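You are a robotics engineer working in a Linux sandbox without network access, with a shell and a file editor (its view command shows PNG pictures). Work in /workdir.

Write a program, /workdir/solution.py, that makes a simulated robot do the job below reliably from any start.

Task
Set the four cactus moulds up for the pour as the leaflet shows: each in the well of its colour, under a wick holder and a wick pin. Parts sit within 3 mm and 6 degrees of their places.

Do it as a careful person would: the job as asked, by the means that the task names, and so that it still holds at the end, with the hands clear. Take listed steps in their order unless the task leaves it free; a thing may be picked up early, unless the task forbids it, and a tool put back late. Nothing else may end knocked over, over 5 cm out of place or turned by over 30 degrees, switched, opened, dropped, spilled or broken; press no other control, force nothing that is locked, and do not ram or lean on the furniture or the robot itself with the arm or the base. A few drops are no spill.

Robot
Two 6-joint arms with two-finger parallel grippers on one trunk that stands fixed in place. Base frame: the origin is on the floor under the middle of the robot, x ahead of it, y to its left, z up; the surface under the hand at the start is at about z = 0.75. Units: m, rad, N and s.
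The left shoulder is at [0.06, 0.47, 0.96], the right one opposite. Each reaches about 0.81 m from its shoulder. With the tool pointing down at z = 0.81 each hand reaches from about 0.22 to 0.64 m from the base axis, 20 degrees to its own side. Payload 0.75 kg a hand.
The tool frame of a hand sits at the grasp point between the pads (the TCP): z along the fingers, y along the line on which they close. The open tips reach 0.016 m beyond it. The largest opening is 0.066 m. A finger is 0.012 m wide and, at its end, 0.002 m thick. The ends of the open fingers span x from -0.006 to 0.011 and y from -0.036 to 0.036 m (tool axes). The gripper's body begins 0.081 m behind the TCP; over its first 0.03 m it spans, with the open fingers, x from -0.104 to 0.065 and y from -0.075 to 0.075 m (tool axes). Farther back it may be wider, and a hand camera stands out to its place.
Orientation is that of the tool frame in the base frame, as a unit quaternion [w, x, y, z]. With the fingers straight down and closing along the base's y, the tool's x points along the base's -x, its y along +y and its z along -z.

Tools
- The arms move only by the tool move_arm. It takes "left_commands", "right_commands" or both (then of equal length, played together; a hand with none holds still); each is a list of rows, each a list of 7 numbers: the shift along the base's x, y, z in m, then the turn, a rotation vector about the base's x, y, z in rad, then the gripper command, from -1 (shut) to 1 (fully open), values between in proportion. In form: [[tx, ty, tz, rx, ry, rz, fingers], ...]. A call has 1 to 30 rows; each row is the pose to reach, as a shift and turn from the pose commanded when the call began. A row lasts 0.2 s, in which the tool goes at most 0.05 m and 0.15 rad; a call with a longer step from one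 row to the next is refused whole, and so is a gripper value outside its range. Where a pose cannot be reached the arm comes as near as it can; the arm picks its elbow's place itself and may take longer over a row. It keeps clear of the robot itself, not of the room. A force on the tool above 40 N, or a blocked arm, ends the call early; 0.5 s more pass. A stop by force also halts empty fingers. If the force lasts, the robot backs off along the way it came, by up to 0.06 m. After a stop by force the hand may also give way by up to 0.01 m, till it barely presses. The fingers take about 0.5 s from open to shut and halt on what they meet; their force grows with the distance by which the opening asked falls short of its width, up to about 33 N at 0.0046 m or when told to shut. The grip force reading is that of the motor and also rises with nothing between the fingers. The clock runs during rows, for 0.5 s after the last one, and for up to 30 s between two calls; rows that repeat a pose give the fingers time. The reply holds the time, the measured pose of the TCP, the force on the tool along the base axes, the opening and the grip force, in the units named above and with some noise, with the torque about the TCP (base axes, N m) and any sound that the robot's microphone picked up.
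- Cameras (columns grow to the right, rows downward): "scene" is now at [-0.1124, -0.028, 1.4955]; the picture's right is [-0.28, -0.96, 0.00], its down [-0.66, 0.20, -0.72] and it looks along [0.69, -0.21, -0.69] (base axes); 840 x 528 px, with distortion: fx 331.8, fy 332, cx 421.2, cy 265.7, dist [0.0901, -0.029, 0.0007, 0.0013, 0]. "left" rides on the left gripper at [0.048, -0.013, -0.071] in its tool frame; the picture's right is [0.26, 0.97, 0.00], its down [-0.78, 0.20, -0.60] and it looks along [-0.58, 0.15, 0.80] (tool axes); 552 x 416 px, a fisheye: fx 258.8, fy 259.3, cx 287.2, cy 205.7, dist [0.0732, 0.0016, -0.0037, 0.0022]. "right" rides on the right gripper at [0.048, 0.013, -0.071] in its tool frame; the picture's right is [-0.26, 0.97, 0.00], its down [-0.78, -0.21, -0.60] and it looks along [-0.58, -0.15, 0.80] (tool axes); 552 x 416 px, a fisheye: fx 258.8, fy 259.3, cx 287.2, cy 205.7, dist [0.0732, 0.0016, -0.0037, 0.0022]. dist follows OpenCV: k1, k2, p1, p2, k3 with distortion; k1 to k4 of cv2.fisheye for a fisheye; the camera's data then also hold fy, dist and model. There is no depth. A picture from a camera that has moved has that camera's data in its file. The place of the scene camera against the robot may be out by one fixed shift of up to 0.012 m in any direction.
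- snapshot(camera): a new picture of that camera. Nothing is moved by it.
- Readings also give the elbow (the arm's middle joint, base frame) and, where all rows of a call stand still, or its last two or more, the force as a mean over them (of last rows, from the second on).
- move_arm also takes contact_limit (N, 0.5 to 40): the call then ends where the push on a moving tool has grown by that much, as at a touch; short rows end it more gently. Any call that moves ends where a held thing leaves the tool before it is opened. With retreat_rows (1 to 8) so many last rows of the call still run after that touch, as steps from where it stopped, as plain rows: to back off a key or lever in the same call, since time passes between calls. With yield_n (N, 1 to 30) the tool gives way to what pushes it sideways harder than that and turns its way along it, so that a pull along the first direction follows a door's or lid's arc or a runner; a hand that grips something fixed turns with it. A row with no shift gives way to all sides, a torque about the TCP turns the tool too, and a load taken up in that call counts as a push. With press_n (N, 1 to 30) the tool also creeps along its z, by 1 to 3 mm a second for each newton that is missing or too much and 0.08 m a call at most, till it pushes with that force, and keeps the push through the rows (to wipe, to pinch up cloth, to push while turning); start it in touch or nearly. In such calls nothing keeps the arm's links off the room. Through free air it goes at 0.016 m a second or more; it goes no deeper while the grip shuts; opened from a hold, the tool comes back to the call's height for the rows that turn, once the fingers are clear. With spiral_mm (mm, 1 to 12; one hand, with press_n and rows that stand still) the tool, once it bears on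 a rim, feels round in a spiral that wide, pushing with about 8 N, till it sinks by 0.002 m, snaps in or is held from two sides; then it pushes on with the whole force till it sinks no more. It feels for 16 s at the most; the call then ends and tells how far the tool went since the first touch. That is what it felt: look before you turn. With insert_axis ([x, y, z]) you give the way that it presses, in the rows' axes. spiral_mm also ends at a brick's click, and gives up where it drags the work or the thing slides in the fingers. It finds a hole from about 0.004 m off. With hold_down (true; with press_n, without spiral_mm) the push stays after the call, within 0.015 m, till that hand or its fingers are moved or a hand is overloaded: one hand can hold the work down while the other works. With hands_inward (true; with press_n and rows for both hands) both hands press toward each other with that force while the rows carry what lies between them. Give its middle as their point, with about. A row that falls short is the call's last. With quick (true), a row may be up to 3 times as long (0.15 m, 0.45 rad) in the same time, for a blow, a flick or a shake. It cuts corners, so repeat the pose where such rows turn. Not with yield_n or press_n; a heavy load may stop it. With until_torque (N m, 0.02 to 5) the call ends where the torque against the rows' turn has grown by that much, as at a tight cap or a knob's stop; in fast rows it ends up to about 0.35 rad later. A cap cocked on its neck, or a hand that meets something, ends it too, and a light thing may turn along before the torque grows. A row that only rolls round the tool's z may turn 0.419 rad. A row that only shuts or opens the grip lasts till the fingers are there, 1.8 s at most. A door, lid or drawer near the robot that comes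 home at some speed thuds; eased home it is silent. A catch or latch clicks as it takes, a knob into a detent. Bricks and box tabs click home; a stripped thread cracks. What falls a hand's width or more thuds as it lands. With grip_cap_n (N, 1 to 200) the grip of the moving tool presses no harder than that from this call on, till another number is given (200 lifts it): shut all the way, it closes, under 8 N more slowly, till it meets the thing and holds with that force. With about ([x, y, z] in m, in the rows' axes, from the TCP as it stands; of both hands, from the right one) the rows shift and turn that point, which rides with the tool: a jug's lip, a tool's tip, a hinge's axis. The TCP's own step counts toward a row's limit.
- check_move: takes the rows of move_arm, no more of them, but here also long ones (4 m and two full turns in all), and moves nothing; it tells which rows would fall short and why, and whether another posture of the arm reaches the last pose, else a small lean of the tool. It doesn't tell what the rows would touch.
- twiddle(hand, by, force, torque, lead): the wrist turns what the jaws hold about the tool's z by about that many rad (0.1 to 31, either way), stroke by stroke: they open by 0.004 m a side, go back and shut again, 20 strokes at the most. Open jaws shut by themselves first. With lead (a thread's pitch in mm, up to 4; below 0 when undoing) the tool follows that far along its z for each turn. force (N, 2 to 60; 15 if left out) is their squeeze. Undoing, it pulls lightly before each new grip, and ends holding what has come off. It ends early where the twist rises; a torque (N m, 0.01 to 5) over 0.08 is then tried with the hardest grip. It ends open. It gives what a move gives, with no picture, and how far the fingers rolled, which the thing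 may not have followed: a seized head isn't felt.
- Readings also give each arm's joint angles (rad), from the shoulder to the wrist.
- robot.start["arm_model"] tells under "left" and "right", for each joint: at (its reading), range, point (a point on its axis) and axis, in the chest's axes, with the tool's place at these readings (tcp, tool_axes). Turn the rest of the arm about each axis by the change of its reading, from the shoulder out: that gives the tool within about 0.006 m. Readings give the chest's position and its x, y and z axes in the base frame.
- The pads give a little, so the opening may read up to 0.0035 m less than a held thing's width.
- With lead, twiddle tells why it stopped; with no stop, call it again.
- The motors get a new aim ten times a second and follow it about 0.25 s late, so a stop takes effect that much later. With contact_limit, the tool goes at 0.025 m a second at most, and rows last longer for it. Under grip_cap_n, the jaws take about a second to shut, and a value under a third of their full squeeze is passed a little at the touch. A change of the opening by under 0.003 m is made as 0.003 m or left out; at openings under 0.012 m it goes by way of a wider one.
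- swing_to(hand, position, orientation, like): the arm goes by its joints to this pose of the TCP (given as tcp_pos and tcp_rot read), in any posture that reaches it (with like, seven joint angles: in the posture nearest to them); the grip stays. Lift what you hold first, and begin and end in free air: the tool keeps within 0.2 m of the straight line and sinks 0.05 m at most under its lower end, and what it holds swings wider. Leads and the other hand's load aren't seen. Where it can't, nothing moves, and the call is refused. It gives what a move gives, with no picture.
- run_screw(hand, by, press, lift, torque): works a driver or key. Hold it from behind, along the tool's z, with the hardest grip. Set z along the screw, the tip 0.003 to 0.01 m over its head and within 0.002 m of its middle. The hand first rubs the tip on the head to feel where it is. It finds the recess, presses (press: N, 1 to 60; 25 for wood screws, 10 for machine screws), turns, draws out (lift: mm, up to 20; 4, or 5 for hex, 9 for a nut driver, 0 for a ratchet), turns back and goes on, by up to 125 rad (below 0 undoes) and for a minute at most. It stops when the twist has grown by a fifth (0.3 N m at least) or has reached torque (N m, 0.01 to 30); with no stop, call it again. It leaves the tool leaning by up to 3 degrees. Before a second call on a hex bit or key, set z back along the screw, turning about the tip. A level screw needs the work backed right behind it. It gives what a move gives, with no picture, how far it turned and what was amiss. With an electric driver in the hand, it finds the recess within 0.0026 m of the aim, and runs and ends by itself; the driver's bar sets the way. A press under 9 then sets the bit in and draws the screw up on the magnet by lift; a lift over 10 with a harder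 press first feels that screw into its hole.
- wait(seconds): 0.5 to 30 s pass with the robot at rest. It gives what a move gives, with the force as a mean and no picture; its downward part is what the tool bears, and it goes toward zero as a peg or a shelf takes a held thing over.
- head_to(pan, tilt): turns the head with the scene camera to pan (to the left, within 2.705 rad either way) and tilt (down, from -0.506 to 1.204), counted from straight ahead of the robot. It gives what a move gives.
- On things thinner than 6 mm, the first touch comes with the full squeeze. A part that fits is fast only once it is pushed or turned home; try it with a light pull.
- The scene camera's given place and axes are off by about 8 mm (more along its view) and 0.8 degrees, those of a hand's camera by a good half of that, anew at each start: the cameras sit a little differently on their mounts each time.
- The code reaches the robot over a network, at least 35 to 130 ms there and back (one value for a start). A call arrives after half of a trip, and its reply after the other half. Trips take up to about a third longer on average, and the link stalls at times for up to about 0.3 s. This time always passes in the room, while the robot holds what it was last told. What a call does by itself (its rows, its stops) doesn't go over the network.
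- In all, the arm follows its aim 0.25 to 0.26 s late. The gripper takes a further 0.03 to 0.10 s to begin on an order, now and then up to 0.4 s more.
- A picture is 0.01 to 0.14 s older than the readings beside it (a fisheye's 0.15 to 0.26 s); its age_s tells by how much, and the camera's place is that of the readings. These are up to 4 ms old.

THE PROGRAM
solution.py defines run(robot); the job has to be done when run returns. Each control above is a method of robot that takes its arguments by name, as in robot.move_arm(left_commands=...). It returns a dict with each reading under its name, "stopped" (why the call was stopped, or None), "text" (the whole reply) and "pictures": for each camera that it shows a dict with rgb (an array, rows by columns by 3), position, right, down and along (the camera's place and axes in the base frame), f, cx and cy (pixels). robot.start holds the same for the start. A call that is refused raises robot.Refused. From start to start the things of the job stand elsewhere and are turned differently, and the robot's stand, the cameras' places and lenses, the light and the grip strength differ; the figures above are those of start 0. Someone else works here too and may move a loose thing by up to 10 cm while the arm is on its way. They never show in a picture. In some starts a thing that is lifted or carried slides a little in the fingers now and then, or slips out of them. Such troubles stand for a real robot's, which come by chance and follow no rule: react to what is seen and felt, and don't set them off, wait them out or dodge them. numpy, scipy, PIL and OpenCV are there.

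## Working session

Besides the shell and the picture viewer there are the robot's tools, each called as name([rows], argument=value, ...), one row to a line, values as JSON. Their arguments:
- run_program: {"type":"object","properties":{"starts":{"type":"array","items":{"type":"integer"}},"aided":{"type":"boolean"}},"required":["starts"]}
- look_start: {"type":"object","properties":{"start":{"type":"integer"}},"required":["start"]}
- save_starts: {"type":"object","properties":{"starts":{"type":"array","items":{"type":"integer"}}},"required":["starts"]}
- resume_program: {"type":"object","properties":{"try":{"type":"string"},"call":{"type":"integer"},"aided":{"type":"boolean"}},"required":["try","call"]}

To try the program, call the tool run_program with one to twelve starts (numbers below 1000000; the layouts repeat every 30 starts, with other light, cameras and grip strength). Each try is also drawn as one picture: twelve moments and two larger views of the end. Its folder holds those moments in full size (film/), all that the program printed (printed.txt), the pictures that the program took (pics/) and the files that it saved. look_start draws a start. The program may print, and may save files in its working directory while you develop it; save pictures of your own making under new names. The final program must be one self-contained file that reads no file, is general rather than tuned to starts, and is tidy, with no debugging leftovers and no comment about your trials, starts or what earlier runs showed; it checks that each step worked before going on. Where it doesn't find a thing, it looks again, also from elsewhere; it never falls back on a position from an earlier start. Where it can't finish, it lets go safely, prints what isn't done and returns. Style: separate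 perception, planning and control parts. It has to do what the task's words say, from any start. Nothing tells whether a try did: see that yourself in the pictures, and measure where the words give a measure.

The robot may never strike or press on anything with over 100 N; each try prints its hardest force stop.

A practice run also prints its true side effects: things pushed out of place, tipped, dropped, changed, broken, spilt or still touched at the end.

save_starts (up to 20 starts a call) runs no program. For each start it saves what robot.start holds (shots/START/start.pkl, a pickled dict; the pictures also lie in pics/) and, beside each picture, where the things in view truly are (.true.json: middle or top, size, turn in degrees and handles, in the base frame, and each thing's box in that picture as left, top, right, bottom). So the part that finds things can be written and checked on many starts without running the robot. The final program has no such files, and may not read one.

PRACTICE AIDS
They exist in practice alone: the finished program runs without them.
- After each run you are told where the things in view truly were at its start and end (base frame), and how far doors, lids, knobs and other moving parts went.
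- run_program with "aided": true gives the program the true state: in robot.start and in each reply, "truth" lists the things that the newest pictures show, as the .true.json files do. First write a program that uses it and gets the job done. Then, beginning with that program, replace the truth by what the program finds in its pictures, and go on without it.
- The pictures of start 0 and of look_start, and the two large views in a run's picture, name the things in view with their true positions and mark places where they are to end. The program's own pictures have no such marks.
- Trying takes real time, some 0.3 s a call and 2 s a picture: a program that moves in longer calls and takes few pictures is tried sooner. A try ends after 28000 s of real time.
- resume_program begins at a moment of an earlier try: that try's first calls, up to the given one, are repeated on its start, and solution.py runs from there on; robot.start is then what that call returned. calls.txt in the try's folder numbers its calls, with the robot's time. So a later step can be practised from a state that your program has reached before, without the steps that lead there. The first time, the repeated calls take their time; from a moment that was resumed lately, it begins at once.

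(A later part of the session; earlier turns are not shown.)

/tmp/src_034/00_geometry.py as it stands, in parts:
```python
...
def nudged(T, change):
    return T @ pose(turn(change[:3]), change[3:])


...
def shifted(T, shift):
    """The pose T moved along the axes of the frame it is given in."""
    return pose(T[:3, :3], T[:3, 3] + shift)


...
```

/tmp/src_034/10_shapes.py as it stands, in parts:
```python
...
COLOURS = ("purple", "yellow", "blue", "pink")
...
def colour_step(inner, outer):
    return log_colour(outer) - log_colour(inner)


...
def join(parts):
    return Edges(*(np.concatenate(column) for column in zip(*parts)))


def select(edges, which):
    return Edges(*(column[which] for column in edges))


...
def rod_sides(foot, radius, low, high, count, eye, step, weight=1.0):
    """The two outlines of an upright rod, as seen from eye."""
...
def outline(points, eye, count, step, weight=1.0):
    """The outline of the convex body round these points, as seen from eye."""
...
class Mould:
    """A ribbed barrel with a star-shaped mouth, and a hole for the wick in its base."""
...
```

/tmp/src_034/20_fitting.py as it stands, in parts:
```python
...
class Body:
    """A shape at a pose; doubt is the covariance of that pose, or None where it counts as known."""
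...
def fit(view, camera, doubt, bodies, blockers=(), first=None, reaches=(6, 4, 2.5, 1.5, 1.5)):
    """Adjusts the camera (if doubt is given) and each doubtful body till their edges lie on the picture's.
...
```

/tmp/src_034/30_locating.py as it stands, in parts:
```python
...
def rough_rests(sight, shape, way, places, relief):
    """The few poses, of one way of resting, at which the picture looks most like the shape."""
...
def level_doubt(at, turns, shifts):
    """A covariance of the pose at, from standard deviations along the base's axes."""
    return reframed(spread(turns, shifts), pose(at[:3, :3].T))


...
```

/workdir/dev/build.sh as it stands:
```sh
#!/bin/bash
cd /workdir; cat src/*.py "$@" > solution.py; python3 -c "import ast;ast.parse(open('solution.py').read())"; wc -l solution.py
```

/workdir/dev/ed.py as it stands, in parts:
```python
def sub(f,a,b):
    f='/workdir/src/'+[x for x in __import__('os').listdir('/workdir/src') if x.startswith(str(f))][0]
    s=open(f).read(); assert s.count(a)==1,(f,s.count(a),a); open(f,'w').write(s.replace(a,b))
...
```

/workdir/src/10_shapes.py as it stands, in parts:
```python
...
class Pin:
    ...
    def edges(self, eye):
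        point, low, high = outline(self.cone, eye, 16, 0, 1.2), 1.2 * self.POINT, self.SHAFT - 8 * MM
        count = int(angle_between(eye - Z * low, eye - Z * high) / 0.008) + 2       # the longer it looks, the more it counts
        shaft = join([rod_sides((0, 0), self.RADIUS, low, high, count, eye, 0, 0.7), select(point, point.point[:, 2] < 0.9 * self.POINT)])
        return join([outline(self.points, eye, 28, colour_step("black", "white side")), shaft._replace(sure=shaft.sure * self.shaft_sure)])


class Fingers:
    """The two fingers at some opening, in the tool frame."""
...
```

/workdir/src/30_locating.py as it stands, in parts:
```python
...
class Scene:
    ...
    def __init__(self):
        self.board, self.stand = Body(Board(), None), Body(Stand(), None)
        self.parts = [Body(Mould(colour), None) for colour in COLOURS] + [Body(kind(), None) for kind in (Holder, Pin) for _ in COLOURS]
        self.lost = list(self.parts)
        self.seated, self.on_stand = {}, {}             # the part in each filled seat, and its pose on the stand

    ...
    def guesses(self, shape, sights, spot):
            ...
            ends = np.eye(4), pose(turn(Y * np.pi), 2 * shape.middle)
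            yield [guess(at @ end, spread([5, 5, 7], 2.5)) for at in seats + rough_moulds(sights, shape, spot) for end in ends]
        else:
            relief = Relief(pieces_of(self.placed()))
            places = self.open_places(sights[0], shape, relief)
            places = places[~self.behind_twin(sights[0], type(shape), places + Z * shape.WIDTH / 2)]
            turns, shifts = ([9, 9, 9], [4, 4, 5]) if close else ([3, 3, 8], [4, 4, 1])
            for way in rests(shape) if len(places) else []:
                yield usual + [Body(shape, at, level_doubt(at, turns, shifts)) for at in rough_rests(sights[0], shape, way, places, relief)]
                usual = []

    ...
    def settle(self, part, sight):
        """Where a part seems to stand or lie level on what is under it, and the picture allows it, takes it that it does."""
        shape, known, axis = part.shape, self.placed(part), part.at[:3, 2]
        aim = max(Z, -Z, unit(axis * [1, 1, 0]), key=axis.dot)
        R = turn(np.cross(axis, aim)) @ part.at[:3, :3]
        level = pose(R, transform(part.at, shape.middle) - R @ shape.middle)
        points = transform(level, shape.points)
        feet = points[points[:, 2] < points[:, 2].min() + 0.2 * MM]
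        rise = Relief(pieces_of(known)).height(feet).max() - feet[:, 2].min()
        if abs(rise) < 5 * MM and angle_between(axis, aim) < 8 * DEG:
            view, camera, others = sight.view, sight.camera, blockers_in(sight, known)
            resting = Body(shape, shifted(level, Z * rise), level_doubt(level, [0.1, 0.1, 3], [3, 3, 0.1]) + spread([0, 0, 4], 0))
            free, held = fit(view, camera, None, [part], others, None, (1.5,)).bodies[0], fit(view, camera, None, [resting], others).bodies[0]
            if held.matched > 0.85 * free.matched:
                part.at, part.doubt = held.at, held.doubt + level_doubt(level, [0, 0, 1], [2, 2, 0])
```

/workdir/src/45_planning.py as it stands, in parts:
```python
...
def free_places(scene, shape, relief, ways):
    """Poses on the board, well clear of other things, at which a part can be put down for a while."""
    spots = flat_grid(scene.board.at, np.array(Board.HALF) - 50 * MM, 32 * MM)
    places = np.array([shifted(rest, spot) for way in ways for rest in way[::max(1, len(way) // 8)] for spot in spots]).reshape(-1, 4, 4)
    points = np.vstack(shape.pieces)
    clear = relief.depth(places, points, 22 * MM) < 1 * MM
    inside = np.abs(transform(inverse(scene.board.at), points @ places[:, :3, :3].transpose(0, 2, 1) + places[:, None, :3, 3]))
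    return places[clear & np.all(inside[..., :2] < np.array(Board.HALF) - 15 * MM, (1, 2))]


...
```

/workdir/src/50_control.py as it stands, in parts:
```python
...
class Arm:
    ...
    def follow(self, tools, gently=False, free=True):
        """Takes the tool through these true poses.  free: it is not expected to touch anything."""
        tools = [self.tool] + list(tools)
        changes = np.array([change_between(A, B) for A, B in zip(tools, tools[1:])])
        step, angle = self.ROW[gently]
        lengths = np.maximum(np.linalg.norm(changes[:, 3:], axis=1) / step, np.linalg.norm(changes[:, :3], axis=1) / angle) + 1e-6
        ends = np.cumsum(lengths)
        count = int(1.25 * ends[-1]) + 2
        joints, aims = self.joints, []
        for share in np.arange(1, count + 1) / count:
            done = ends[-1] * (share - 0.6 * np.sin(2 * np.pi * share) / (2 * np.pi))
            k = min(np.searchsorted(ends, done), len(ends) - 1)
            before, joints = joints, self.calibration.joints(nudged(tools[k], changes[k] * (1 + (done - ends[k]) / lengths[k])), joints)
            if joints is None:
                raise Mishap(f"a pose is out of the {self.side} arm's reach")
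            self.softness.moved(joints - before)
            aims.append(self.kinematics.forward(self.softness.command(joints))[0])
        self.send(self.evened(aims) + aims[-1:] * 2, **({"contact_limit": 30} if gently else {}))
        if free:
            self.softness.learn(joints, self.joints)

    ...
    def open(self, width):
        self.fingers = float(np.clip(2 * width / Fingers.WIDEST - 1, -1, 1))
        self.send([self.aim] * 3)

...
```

```bash
cd /workdir; cat > /tmp/e.py <<'EOF'
exec(open('/workdir/dev/ed.py').read())
sub(10,'''        shaft = join([rod_sides((0, 0), self.RADIUS, low, high, count, eye, 0, 0.7), select(point, point.point[:, 2] < 0.9 * self.POINT)])
        return join([outline(self.points, eye, 28, colour_step("black", "white side")), shaft._replace(sure=shaft.sure * self.shaft_sure)])
''','''        shaft = join([rod_sides((0, 0), self.RADIUS, low, high, count, eye, 0, 0.7),
                      select(point, point.point[:, 2] < 0.9 * self.POINT)])
        head = outline(self.points, eye, 28, colour_step("black", "white side"))
        return join([head, shaft._replace(sure=shaft.sure * self.shaft_sure)])
''')
sub(30,'''        self.parts = [Body(Mould(colour), None) for colour in COLOURS] + [Body(kind(), None) for kind in (Holder, Pin) for _ in COLOURS]
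''','''        self.parts = [Body(Mould(colour), None) for colour in COLOURS]
        self.parts += [Body(kind(), None) for kind in (Holder, Pin) for _ in COLOURS]
''')
sub(30,'''                yield usual + [Body(shape, at, level_doubt(at, turns, shifts)) for at in rough_rests(sights[0], shape, way, places, relief)]
''','''                roughs = rough_rests(sights[0], shape, way, places, relief)
                yield usual + [Body(shape, at, level_doubt(at, turns, shifts)) for at in roughs]
''')
sub(30,'''            free, held = fit(view, camera, None, [part], others, None, (1.5,)).bodies[0], fit(view, camera, None, [resting], others).bodies[0]
''','''            free = fit(view, camera, None, [part], others, None, (1.5,)).bodies[0]
            held = fit(view, camera, None, [resting], others).bodies[0]
''')
sub(45,'''    places = np.array([shifted(rest, spot) for way in ways for rest in way[::max(1, len(way) // 8)] for spot in spots]).reshape(-1, 4, 4)
''','''    poses = [rest for way in ways for rest in way[::max(1, len(way) // 8)]]
    places = np.array([shifted(rest, spot) for rest in poses for spot in spots]).reshape(-1, 4, 4)
''')
sub(50,'''            before, joints = joints, self.calibration.joints(nudged(tools[k], changes[k] * (1 + (done - ends[k]) / lengths[k])), joints)
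''','''            tool = nudged(tools[k], changes[k] * (1 + (done - ends[k]) / lengths[k]))
            before, joints = joints, self.calibration.joints(tool, joints)
''')
EOF
python3 /tmp/e.py; cat src/20_fitting.py src/35_eyes.py src/40_kinematics.py
```

```text
# ========================================================================== perception

TABLE = 0.75
BOARD = TABLE + Board.THICKNESS
HEAD_DOUBT, STILL_DOUBT = spread(0.8, 10), spread(0.1, 1)       # of the head camera, before and after its first fit


class View:
    """One picture, with the lens that took it and the pose that the robot read for it."""

    def __init__(self, picture):
        self.rgb = np.asarray(picture["rgb"])
        self.image = cv2.GaussianBlur(self.rgb.astype(np.float32), (0, 0), 0.7)
        self.size = np.array(self.rgb.shape[1::-1])
        self.focal = np.array([picture["f"], picture.get("fy", picture["f"])])
        self.centre = np.array([picture["cx"], picture["cy"]])
        self.lens = np.r_[np.array(picture.get("dist", ()), float), np.zeros(5)]
        self.fisheye = picture.get("model") == "fisheye"
        self.plain = 0.55 / MM if self.fisheye else 0       # pixels per metre from which on an edge has to show
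        axes = np.array([picture["right"], picture["down"], picture["along"]]).T
        self.read = pose(Rotation.from_matrix(axes).as_matrix(), picture["position"])

    def project(self, points):
        """Pixels of points that are given in the camera's frame."""
        k = self.lens
        if self.fisheye:
            r = np.maximum(np.hypot(points[..., 0], points[..., 1]), 1e-12)
            angle = np.minimum(np.arctan2(r, points[..., 2]), 1.6)
            q = angle ** 2
            flat = points[..., :2] * (angle * (1 + q * (k[0] + q * (k[1] + q * (k[2] + q * k[3])))) / r)[..., None]
        else:
            x, y = np.moveaxis(points[..., :2] / np.maximum(points[..., 2:], 1e-3), -1, 0)
            q = np.minimum(x * x + y * y, 2.5)
            gain = 1 + q * (k[0] + q * (k[1] + q * k[4]))
            flat = np.stack([x * gain + 2 * k[2] * x * y + k[3] * (q + 2 * x * x),
                             y * gain + k[2] * (q + 2 * y * y) + 2 * k[3] * x * y], -1)
        return flat * self.focal + self.centre

    def slopes(self, points):
        """How the pixels of these points move with the points, (n, 2, 3)."""
        here = self.project(points)
        return np.stack([(self.project(points + 1e-5 * axis) - here) / 1e-5 for axis in np.eye(3)], -1)

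    def shows(self, pixels, margin=4):
        inside = np.all((pixels > margin) & (pixels < self.size - 1 - margin), -1)
        if self.fisheye:
            inside &= np.linalg.norm(pixels - self.size / 2, axis=-1) < 0.5 * self.size[0]
        return inside

    def sample(self, pixels, image=None):
        """The picture's values at these pixels."""
        flat = np.asarray(pixels, np.float32).reshape(-1, 2)
        grid = np.resize(flat, (len(flat) // 1024 + 1, 1024, 2))
        values = cv2.remap(self.image if image is None else image, grid, None, cv2.INTER_LINEAR, borderMode=cv2.BORDER_REPLICATE)
        return values.reshape(-1, 3)[:len(flat)].reshape(np.shape(pixels)[:-1] + (3,))


# a picture, its camera's true pose, what rides before that camera, the share of each body's edges that matched,
# and the bodies that should show plainly but don't
Sight = namedtuple("Sight", "view camera riders shares absent", defaults=((), None, ()))


def log_pixels(sight, points):
    """The log colours that a picture has at these points, and whether each point is in the picture."""
    pixels = sight.view.project(transform(inverse(sight.camera), points))
    return np.log(sight.view.sample(pixels) + DARK_FLOOR), sight.view.shows(pixels)


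class Body:
    """A shape at a pose; doubt is the covariance of that pose, or None where it counts as known."""

    def __init__(self, shape, at, doubt=None):
        self.shape, self.at, self.doubt = shape, at, doubt


def carried(bodies, T):
    """These bodies, given in the frame T, in the frame that T is given in."""
    return [Body(body.shape, T @ body.at) for body in bodies]


def hidden(points, eye, bodies):
    """Which points a solid of these bodies hides from eye."""
    result = np.zeros(len(points), bool)
    for body in bodies:
        back = inverse(body.at)
        start = transform(back, points)
        way = transform(back, eye) - start
        for faces in body.shape.solids:
            height, rate = start @ faces[:, :3].T + faces[:, 3], way @ faces[:, :3].T
            crossing = -height / np.where(np.abs(rate) < 1e-12, 1e-12, rate)
            enter = np.where(rate < 0, crossing, 0).max(1)
            leave = np.where(rate >= 0, crossing, 1).min(1)
            result |= np.maximum(enter, 0) < np.minimum(leave, 1)
    return result


def covered(sight, points, bodies):
    """Which points the hand or one of these bodies hides in a picture."""
    everything = list(bodies) + carried(sight.riders, sight.camera)
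    return hidden(points.reshape(-1, 3), sight.camera[:3, 3], everything).reshape(points.shape[:-1])


def blockers_in(sight, bodies):
    return carried(bodies, inverse(sight.camera)) + list(sight.riders)


def visible_edges(view, camera, body, others, clearance=1.2 * MM):
    """The edges of a body, in its own frame, that lie in the picture with nothing before or close beside them."""
    eye = camera[:3, 3]
    edges = body.shape.edges(transform(inverse(body.at), eye))
    edges = select(edges, view.shows(view.project(transform(inverse(camera) @ body.at, edges.point))))
    placed = moved_edges(edges, body.at)
    others = [other for other in others if other is not body]
    beside = np.vstack([placed.point + side * clearance * placed.outward for side in (-1, 1)])
    blocked = hidden(beside, eye, others).reshape(2, -1).any(0)
    if not isinstance(body.shape, Fingers):
        blocked |= hidden(placed.point + 0.3 * MM * placed.outward, eye, [body])
    return select(edges, ~blocked)


def edge_pixels(view, seen):
    """Pixels, outward picture normals and pixel slopes of edges given in the camera's frame."""
    slopes = view.slopes(seen.point)
    tangent = unit(np.einsum("nij,nj->ni", slopes, seen.tangent))
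    normal = tangent @ [[0, -1], [1, 0]]
    normal *= np.sign(np.einsum("ni,nij,nj->n", normal, slopes, seen.outward) + 1e-9)[:, None]
    return view.project(seen.point), normal, slopes


def search_edges(view, pixels, normals, steps, reach):
    """How far along its normal each edge truly lies, in pixels, and whether it was found."""
    offsets = np.arange(-reach - 1.5, reach + 1.51, 0.5)
    across = pixels[:, None] + offsets[:, None] * normals[:, None]
    along = (normals @ [[0, 1], [-1, 0]])[:, None]
    profile = sum(view.sample(across + k * along) for k in (-1, 0, 1)) / 3
    rise = profile[:, 4:] - profile[:, :-4]
    level = (profile[:, 4:] + profile[:, :-4]) / 2 + DARK_FLOOR
    expected = unit(steps)[:, None]
    free = ~steps.any(1)[:, None]

    def strength(gradient):
        match = np.sum(gradient * expected, 2)
        rest = gradient - match[..., None] * expected
        rest = np.linalg.norm(rest - rest.mean(2, keepdims=True), axis=2)
        return np.where(free, np.linalg.norm(gradient, axis=2), match - 0.5 * rest)

    offsets, rows = offsets[2:-2], np.arange(len(pixels))
    score = strength(rise / level)
    peak = (score[:, 1:-1] >= score[:, :-2]) & (score[:, 1:-1] >= score[:, 2:])
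    full = np.where(free[:, 0], 0.3, 0.45 * np.linalg.norm(steps, axis=1))[:, None]
    merit = peak * np.minimum(score[:, 1:-1] / full, 1) * np.exp(-0.4 * (offsets[1:-1] / reach) ** 2)
    best = np.argmax(merit, 1) + 1
    found = peak[rows, best - 1] & (score[rows, best] > np.maximum(0.2 * full[:, 0], 0.04))
    even = rise / level[rows, best][:, None]
    even = np.where(free, np.linalg.norm(even, axis=2), np.sum(even * expected, 2))
    near = np.clip(best[:, None] + [-1, 0, 1], 1, even.shape[1] - 2)
    best = near[rows, np.argmax(even[rows[:, None], near], 1)]
    before, top, after = (even[rows, best + k] for k in (-1, 0, 1))
    fraction = np.clip(0.5 * (before - after) / np.minimum(before - 2 * top + after, -1e-9), -1, 1)
    return offsets[best] + 0.5 * fraction, found


# camera pose and its covariance; per body: pose, covariance, plain edges matched and looked for, and how closely all match
Fit = namedtuple("Fit", "camera doubt bodies")
BodyFit = namedtuple("BodyFit", "at doubt matched sought score")
PIXEL_NOISE = 0.6


def fit(view, camera, doubt, bodies, blockers=(), first=None, reaches=(6, 4, 2.5, 1.5, 1.5)):
    """Adjusts the camera (if doubt is given) and each doubtful body till their edges lie on the picture's.

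    The given poses are the prior.  first maps "camera" or a body to another pose to begin from.
    blockers only hide things; they are given in the camera's frame.
    """
    first = first or {}
    priors = [camera] + [body.at for body in bodies]
    doubts = [doubt] + [body.doubt for body in bodies]
    now = [first.get("camera", camera)] + [first.get(body, body.at) for body in bodies]
    free = [k for k, d in enumerate(doubts) if d is not None]
    place = {k: slice(6 * i, 6 * i + 6) for i, k in enumerate(free)}
    stiffness = np.zeros((6 * len(free),) * 2)
    for k in free:
        stiffness[place[k], place[k]] = np.linalg.inv(doubts[k])

    for round_, reach in enumerate(reaches):
        if round_ % 2 == 0:
            placed = [Body(body.shape, at) for body, at in zip(bodies, now[1:])]
            edges = [visible_edges(view, now[0], body, placed + carried(blockers, now[0])) for body in placed]
        owner = np.repeat(np.arange(1, len(now)), [len(e.point) for e in edges])
        if not len(owner):
            return Fit(now[0], doubt, [BodyFit(body.at, body.doubt, 0, 0, 0) for body in bodies])
        relative = [inverse(now[0]) @ at for at in now]
        seen = join([moved_edges(e, T) for e, T in zip(edges, relative[1:])])
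        pixels, normals, slopes = edge_pixels(view, seen)
        offset, found = search_edges(view, pixels, normals, seen.step, reach)
        pull = np.einsum("ni,nij->nj", normals, slopes)
        lever = np.hstack([np.cross(seen.point, pull), pull])
        jacobian = np.zeros((len(owner), len(stiffness)))
        for k in free:
            if k == 0:
                jacobian[:, place[k]] = -lever
            else:
                jacobian[owner == k, place[k]] = lever[owner == k] @ adjoint(relative[k])
        strayed = np.concatenate([change_between(priors[k], now[k]) for k in free] + [[]])
        change = np.zeros(len(stiffness))
        for scale in (0.8 * reach, 0.5 * reach, 0.3 * reach, 0.3 * reach):
            weight = found * seen.weight ** 2 / (1 + ((offset - jacobian @ change) / scale) ** 2) ** 2 / PIXEL_NOISE ** 2
            information = jacobian.T @ (jacobian * weight[:, None]) + stiffness
            change = np.linalg.solve(information, jacobian.T @ (weight * offset) - stiffness @ strayed)
        for k in free:
            now[k] = nudged(now[k], change[place[k]])

    miss = np.where(found, np.abs(offset - jacobian @ change), np.inf)
    score = seen.weight * (np.exp(-0.5 * (miss / PIXEL_NOISE) ** 2) - 0.35)
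    judged = owner * (np.abs(np.sum(pull * seen.outward, 1)) >= view.plain)
    covariance = np.linalg.inv(information)
    after = [covariance[place[k], place[k]] if k in place else None for k in range(len(now))]
    return Fit(now[0], after[0], [BodyFit(now[k], after[k], seen.sure[(judged == k) & (miss < 1)].sum(), seen.sure[judged == k].sum(),
                                          score[owner == k].sum()) for k in range(1, len(now))])


def rough_changes(view, seen, to_camera, doubt, count=3, limit=76):
    """Likely changes of a pose whose doubt is too wide for fit, best first.

    seen are the edges in the camera's frame; to_camera takes a change of that pose to their motion in this frame.
    """
    if len(seen.point) < 8:
        return [np.zeros(6)]
    rng = np.random.default_rng(0)
    seen = select(seen, rng.permutation(len(seen.point))[:220])
    pixels, normals, slopes = edge_pixels(view, seen)
    motion = np.concatenate([np.cross(seen.point[:, None], slopes), slopes], 2) @ to_camera
    radius = int(np.clip(3 * np.sqrt(np.einsum("nij,jk,nik->n", motion, doubt, motion).max()), 12, limit) / 2)
    logs = np.log(cv2.GaussianBlur(view.image, (0, 0), 0.8) + DARK_FLOOR)
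    rises = np.concatenate(np.gradient(logs, axis=(1, 0)), 2)
    rises = np.pad(rises, ((2 * radius + 2,) * 2, (2 * radius + 2,) * 2, (0, 0)))
    maps = np.empty((len(pixels), 2 * radius + 1, 2 * radius + 1), np.float32)
    for k, (u, v) in enumerate(np.round(pixels).astype(int) + 2):
        patch = rises[v:v + 4 * radius + 1, u:u + 4 * radius + 1]
        step = seen.step[k] if seen.step[k].any() else np.full(3, 0.3)
        match = patch @ np.outer(normals[k], step / (0.2 * step @ step)).astype(np.float32).ravel()
        match = np.clip(match if seen.step[k].any() else np.abs(match), 0, 1)
        near = 0.5 * cv2.dilate(match, np.ones((3, 3))) + 0.5 * cv2.dilate(match, np.ones((7, 7)))
        maps[k] = near[::2, ::2]
    stiffness = np.linalg.inv(doubt)
    moves = (motion / 2).reshape(-1, 6).T.astype(np.float32)

    def merit(changes):
        cell = np.clip(changes.astype(np.float32) @ moves + (radius + 0.5), 0, 2 * radius).astype(np.int32)
        support = maps[np.arange(len(maps)), cell[:, 1::2], cell[:, ::2]].mean(1)
        return support - 0.004 * np.sum((changes @ stiffness) * changes, 1)

    metric = np.einsum("nij,nik->jk", motion, motion) / len(motion)

    def best_few(changes, keep, apart):
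        order = changes[np.argsort(-merit(changes))[:600]]
        kept = []
        while len(order) and len(kept) < keep:
            kept.append(order[0])
            gap = order - order[0]
            order = order[np.sum((gap @ metric) * gap, 1) > apart ** 2]
        return np.array(kept)

    changes = rng.standard_normal((12000, 6)) @ np.linalg.cholesky(doubt).T * 1.2
    for keep, pixels_off in ((40, 4.0), (20, 2.5), (10, 1.2)):
        kept = best_few(changes, keep, pixels_off)
        jitter = np.linalg.cholesky(np.linalg.inv(metric / pixels_off ** 2 + 2 * stiffness))
        changes = np.vstack([kept, np.repeat(kept, 100, 0) + rng.standard_normal((100 * len(kept), 6)) @ jitter.T * 0.7])
    return list(best_few(changes, count, 4.0))


def share_matched(fits):
    return sum(f.matched for f in fits) / max(sum(f.sought for f in fits), 1)


def locate_camera(view, camera, doubt, bodies, blockers=()):
    """Fits a camera whose pose may be well off, trying the likely rough poses in turn."""
    everything = list(bodies) + carried(blockers, camera)
    seen = join([moved_edges(visible_edges(view, camera, body, everything), inverse(camera) @ body.at) for body in bodies])
    best = None
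    for change in rough_changes(view, seen, -np.eye(6), doubt):
        result = fit(view, camera, doubt, bodies, blockers, {"camera": nudged(camera, change)})
        if best is None or sum(f.matched for f in result.bodies) > sum(f.matched for f in best.bodies):
            best = result
        if share_matched(best.bodies) > 0.7:
            break
    return best


def locate_swung(view, camera, body, pivot, blockers):
    """Fits a body that may have swung far about the y axis of the pivot frame, which is given in its own."""
    def fitted(angle):
        at = body.at @ pivot @ pose(turn(Y * angle)) @ inverse(pivot)
        doubt = reframed(spread([0.15, 1.2, 0.15], [1, 0.08, 1]), pivot)
        return fit(view, camera, None, [Body(body.shape, at, doubt)], blockers, None, (2.5, 1.5, 1.5)).bodies[0]

    return max((fitted(angle) for angle in np.arange(-24, 25, 2) * DEG), key=lambda result: result.score)


def locate_body(view, camera, body, blockers=()):
    """Fits one body whose pose may be well off, from a known camera pose."""
    def fitted(change):
        return fit(view, camera, None, [body], blockers, {body: nudged(body.at, change)}, reaches).bodies[0]

    relative = inverse(camera) @ body.at
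    reaches = np.clip(body.shape.probe * view.focal[0] / np.linalg.norm(relative[:3, 3]), 1.5, (4, 3, 2, 1.5, 1.5))
    best = fitted(np.zeros(6))
    if share_matched([best]) > 0.75:
        return best
    seen = moved_edges(visible_edges(view, camera, body, carried(blockers, camera)), relative)
    return max([best] + [fitted(change) for change in rough_changes(view, seen, adjoint(relative), body.doubt)],
               key=lambda result: result.matched)


def locate_in_all(sights, body, others):
    """Fits one body to one picture after the other; the fit counts the edges of all, and each has to bear it out."""
    for sight in sights:
        result = locate_body(sight.view, sight.camera, body, blockers_in(sight, others))
        body = Body(body.shape, result.at, result.doubt + reframed(spread(1, 0.7), pose(None, body.shape.middle)))
    if len(sights) == 1:
        return result
    body.doubt = reframed(spread(0.3, 0.4), pose(None, body.shape.middle))
    fits = [fit(sight.view, sight.camera, None, [body], blockers_in(sight, others), None, (1.5, 1.5)).bodies[0] for sight in sights]
    borne_out = all(one.matched >= 0.35 * one.sought - 3 for one in fits)
    return BodyFit(result.at, result.doubt, borne_out * sum(one.matched for one in fits), sum(one.sought for one in fits),
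                   sum(one.score for one in fits))


class Calibration:
    """Takes an arm's readings to the true poses of its tool and camera.

    A Kalman filter learns from every picture an offset of each joint, a shift of the whole arm,
    and a small slack of the tool that holds only near the present posture.
    """
    OFFSETS, SHIFT, SLACK = np.array([20, 25, 30, 55, 40, 55]) * 1e-3, np.array([15, 15, 6]) * MM, spread(0.25, 0.9)

    def __init__(self, kinematics, mount):
        self.kinematics, self.mount = kinematics, mount
        self.state = np.zeros(15)
        self.doubt = block_diag(np.diag(self.OFFSETS ** 2), np.diag(self.SHIFT ** 2), self.SLACK)

    def model(self, joints):
        """The tool's true pose, and how it changes with the state."""
        T, jacobian = self.kinematics.forward(joints + self.state[:6])
        slope = np.hstack([jacobian, np.vstack([np.zeros((3, 3)), T[:3, :3].T]), np.eye(6)])
        return nudged(shifted(T, self.state[6:9]), self.state[9:]), slope

    def tool(self, joints):
        return self.model(joints)[0]

    def tool_doubt(self, joints):
        slope = self.model(joints)[1]
        return slope @ self.doubt @ slope.T

    def camera(self, joints):
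        return self.tool(joints) @ self.mount, reframed(self.tool_doubt(joints), inverse(self.mount))

    def nominal(self, tools):
        return pose(None, -self.state[6:9]) @ tools @ inverse(nudged(np.eye(4), self.state[9:]))

    def postures(self, tools):
        joints, stretch = self.kinematics.postures(self.nominal(tools))
        return joints - self.state[:6], stretch

    def joints(self, tool, near):
        """The readings at which the tool truly has this pose, or None."""
        joints = self.kinematics.solve(self.nominal(tool), near + self.state[:6])
        return None if joints is None else joints - self.state[:6]

    def moved(self, change):
        keep = np.r_[np.ones(9), np.full(6, np.exp(-np.linalg.norm(change) / 0.5))]
        self.state *= keep
        self.doubt *= np.outer(keep, keep)
        self.loosen((1 - keep[-1] ** 2) * self.SLACK + spread(0.03, 0.12))

    def loosen(self, doubt):
        self.doubt[9:, 9:] += doubt

    def learn(self, joints, camera, doubt):
        """Takes in the camera's pose and covariance after a fit that had this filter as its prior."""
        for _ in range(3):
            tool, slope = self.model(joints)
            gain = self.doubt @ slope.T @ np.linalg.inv(slope @ self.doubt @ slope.T)
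            self.state += gain @ change_between(tool, camera @ inverse(self.mount))
        self.doubt -= gain @ (slope @ self.doubt @ slope.T - reframed(doubt, self.mount)) @ gain.T
        self.loosen(spread(0.05, 0.15))


class Eyes:
    """Takes pictures, and keeps the scene, the arms' calibrations and the held part's pose true to them."""

    def __init__(self, robot, scene):
        self.robot, self.scene = robot, scene
        self.head = None            # the head camera's true pose, once it has found the stand

    def picture(self, camera):
        return View(self.robot.snapshot(camera=camera)["pictures"][camera])

    def survey(self):
        """A look from the head, which finds the stand anew if it has moved; None if the stand doesn't show."""
        scene, view = self.scene, self.picture("scene")
        if self.head is None:
            self.head = camera = scene.find_stand(view, view.read, HEAD_DOUBT)
        else:
            kit = fit(view, self.head, STILL_DOUBT, scene.placed())
            moved = min(share_matched([one]) for one in kit.bodies[:2]) < 0.7
            camera = scene.find_stand(view, self.head, STILL_DOUBT) if moved else kit.camera
        if camera is None:
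            return None
        bodies = scene.placed()
        for body, one in zip(bodies[2:], fit(view, camera, None, bodies).bodies[2:]):
            if one.sought >= 20 and one.matched < 0.3 * one.sought and body not in scene.seated.values():
                scene.lose(body)
        return Sight(view, camera)

    def find_mount(self, arm, view):
        """Finds how the camera sits on the hand, from where the fingers show.  Tells whether it could."""
        result = locate_camera(view, arm.calibration.mount, spread(0.35, 4), [Body(Fingers(arm.width), np.eye(4))])
        if share_matched(result.bodies) < 0.6:
            return False
        arm.calibration.mount = result.camera
        return True

    def look(self, arm, view=None):
        """A look with a hand's camera; None if the picture doesn't show where that camera is."""
        view = view or self.picture(arm.side)
        calibration, bodies = arm.calibration, self.scene.placed()
        fingers = Body(Fingers(arm.width), inverse(calibration.mount))
        riders = [fingers] + carried([arm.load] if arm.load else [], fingers.at)
        camera, doubt = calibration.camera(arm.joints)
        result = fit(view, camera, doubt, bodies, riders)
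        if share_matched(result.bodies) < 0.68 and sum(one.sought for one in result.bodies) > 30:
            extra = spread(0.7, 3)
            wide = locate_camera(view, camera, doubt + extra, bodies, riders)
            if (share_matched(wide.bodies) > share_matched(result.bodies) + 0.05
                    and share_matched(wide.bodies[:2]) > share_matched(result.bodies[:2]) - 0.15):
                calibration.loosen(reframed(extra, calibration.mount))
                result = fit(view, camera, doubt + extra, bodies, riders, {"camera": wide.camera}, (2.5, 1.5, 1.5))
        if (share_matched(result.bodies) < 0.45 and share_matched(result.bodies[:2]) < 0.7
                and sum(one.sought for one in result.bodies) > 30):
            return None
        calibration.learn(arm.joints, result.camera, result.doubt)
        shares, absent = {}, []
        for body, one in zip(bodies, result.bodies):
            if one.sought >= 12:
                shares[body] = one.matched / one.sought
                if body.doubt is not None and shares[body] > 0.5:
                    body.at, body.doubt = one.at, one.doubt + level_doubt(one.at, [0.01, 0.01, 0.2], [0.3, 0.3, 0.01])
                elif one.sought >= (30 if isinstance(body.shape, Pin) else 60) and shares[body] < 0.2:
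                    absent.append(body)
        self.scene.follow_stand()
        if arm.load:
            shares[arm.load] = self.follow_load(arm, view, result.camera, fingers)
        return Sight(view, result.camera, riders, shares, absent)

    def follow_load(self, arm, view, camera, fingers):
        """Measures how the held part sits between the fingers, and gives the share of its edges that matched.

        It counts as having slid only where that fits the picture clearly better.  Sunk out of sight, it isn't judged.
        """
        load, mount = arm.load, arm.calibration.mount
        shape, seen = load.shape, load.bias @ load.at
        blockers = [fingers] + carried(self.scene.placed(), inverse(camera))
        pinch = inverse(load.at) @ pose(None, Fingers.TIP - Z * 5 * MM)
        steady = load.doubt + reframed(spread([0.1, 0.3, 0.1], [0.15, 0.05, 0.15]), pinch)
        result = fit(view, mount, None, [Body(shape, seen, steady)], blockers, None, (3, 2, 1.5, 1.5)).bodies[0]
        if result.sought < 25:
            return 1
        loose = steady + reframed(spread([0.1, 10, 0.1], [4, 0.05, 4]), pinch)
        if isinstance(shape, Mould):
            loose += spread([1, 1, 6], [0.5, 0.5, 0])
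        elif isinstance(shape, Holder):
            loose += spread([4, 0, 0.3], [0, 0.3, 0])
        slid = locate_body(view, mount, Body(shape, seen, loose), blockers)
        if isinstance(shape, Pin) and slid.score > result.score + 2:
            slid = locate_swung(view, mount, Body(shape, slid.at), pose(inverse(slid.at)[:3, :3], shape.middle), blockers)
        if slid.score > result.score + 2 + 0.04 * result.sought:
            result = slid
        if share_matched([result]) > 0.45:
            load.at, load.doubt = inverse(load.bias) @ result.at, result.doubt
        return share_matched([result])

    def gauge_load(self, arm, resting):
        """Learns the bias of the last look at a held part that still has the height and tilt of this resting pose.

        One picture tells a part's distance and tilt less exactly than its support does.
        """
        load, tool = arm.load, arm.tool
        seen, eye = tool @ load.at, transform(tool, arm.calibration.mount[:3, 3])
        ray = transform(seen, load.shape.middle) - eye
        middle = eye + ray * (transform(resting, load.shape.middle) - eye)[2] / ray[2]
        R = turn(np.cross(seen[:3, 2], resting[:3, 2])) @ seen[:3, :3]
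        if np.linalg.norm(middle - eye - ray) < 4 * MM and angle_between(seen[:3, 2], resting[:3, 2]) < 3 * DEG:
            at = inverse(tool) @ pose(R, middle - R @ load.shape.middle)
            load.at, load.bias = at, load.at @ inverse(at)


# ============================================================================ planning

class Kinematics:
    """One arm's chain of six joints, from the robot's own model of it."""
    USED = [0, 1, 3, 4, 5, 6]           # the third of the seven joint readings is a dummy

    def __init__(self, model, chest):
        self.home, self.limits = np.array(model["at"])[self.USED], np.array(model["range"])[self.USED]
        self.points = transform(chest, np.array(model["point"])[self.USED])
        self.axes = unit(np.array(model["axis"])[self.USED]) @ chest[:3, :3].T
        self.tool = chest @ pose(Rotation.from_matrix(np.array(model["tool_axes"]).T).as_matrix(), model["tcp"])
        self.shoulder, elbow, wrist = self.points[[1, 2, 4]]
        self.upper, self.fore = np.linalg.norm(elbow - self.shoulder), np.linalg.norm(wrist - elbow)
        self.wrist = transform(inverse(self.tool), wrist)
        forearm = unit(wrist - elbow)
        self.signs = np.sign([self.axes[0] @ Z, 1, 1, self.axes[3] @ forearm, 1, self.axes[5] @ self.tool[:3, 2]])
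        self.zero = self.home - self.signs * self.angles(self.tool[None])[0][0]

    def forward(self, joints):
        """The tool's pose, and how it changes with each joint."""
        T, points, axes = np.eye(4), np.empty((6, 3)), np.empty((6, 3))
        for k in range(6):
            points[k], axes[k] = T[:3, :3] @ self.points[k] + T[:3, 3], T[:3, :3] @ self.axes[k]
            R = turn(self.axes[k] * (joints[k] - self.home[k]))
            T = T @ pose(R, self.points[k] - R @ self.points[k])
        T = T @ self.tool
        return T, np.vstack([(axes @ T[:3, :3]).T, (np.cross(axes, T[:3, 3] - points) @ T[:3, :3]).T])

    def solve(self, target, near):
        """The joints near these that give the target pose, or None."""
        joints = np.array(near, float)
        for _ in range(40):
            T, jacobian = self.forward(joints)
            error = change_between(T, target)
            if np.abs(error).max() < 2e-6:
                return joints
            step = np.linalg.solve(jacobian.T @ jacobian + 1e-7 * np.eye(6), jacobian.T @ error)
            joints += step * min(1, 0.3 / np.abs(step).max())
        return None

    def angles(self, tools):
        """The angles of an ideal arm, elbow up, for many tool poses, and the distance from shoulder to wrist."""
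        way = tools[:, :3, :3] @ self.wrist + tools[:, :3, 3] - self.shoulder
        reach = np.linalg.norm(way, axis=1)
        cosine = (reach ** 2 - self.upper ** 2 - self.fore ** 2) / (2 * self.upper * self.fore)
        bend = np.arccos(np.clip(cosine, -1, 1))
        waist = np.arctan2(way[:, 1], way[:, 0])
        pitch = -np.arcsin(way[:, 2] / reach) - np.arctan2(self.fore * np.sin(bend), self.upper + self.fore * np.cos(bend))
        forearm = Rotation.from_euler("ZY", np.stack([waist, pitch + bend], 1)).as_matrix()
        hand = forearm.transpose(0, 2, 1) @ tools[:, :3, :3] @ np.array([Z, Y, -X]).T
        wrist = [np.arctan2(hand[:, 1, 0], -hand[:, 2, 0]), np.arccos(np.clip(hand[:, 0, 0], -1, 1)),
                 np.arctan2(hand[:, 0, 1], hand[:, 0, 2])]
        return np.stack([waist, pitch, bend] + wrist, 1), reach

    def postures(self, tools):
        """Rough joints for many tool poses, and the share of the arm's length that each needs."""
        angles, reach = self.angles(tools)
        return self.zero + self.signs * angles, reach / (self.upper + self.fore)

    def levers(self, joints):
        """How far the upper arm, the forearm and the hand each stand out sideways, as a share of their length."""
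        _, pitch, bend, roll, nod, _ = (joints - self.zero) * self.signs
        return np.array([np.cos(pitch), np.cos(pitch + bend),
                         np.cos(pitch + bend) * np.cos(nod) - np.sin(pitch + bend) * np.sin(nod) * np.cos(roll)])
```

```bash
cd /workdir; dev/build.sh dev/hook.py; python3 -c "import ast,sys; ast.parse(open('solution.py').read())"; python3 -m pyflakes solution.py 2>&1 | head
```

```text
2353 solution.py
python3.13: No module named pyflakes
```

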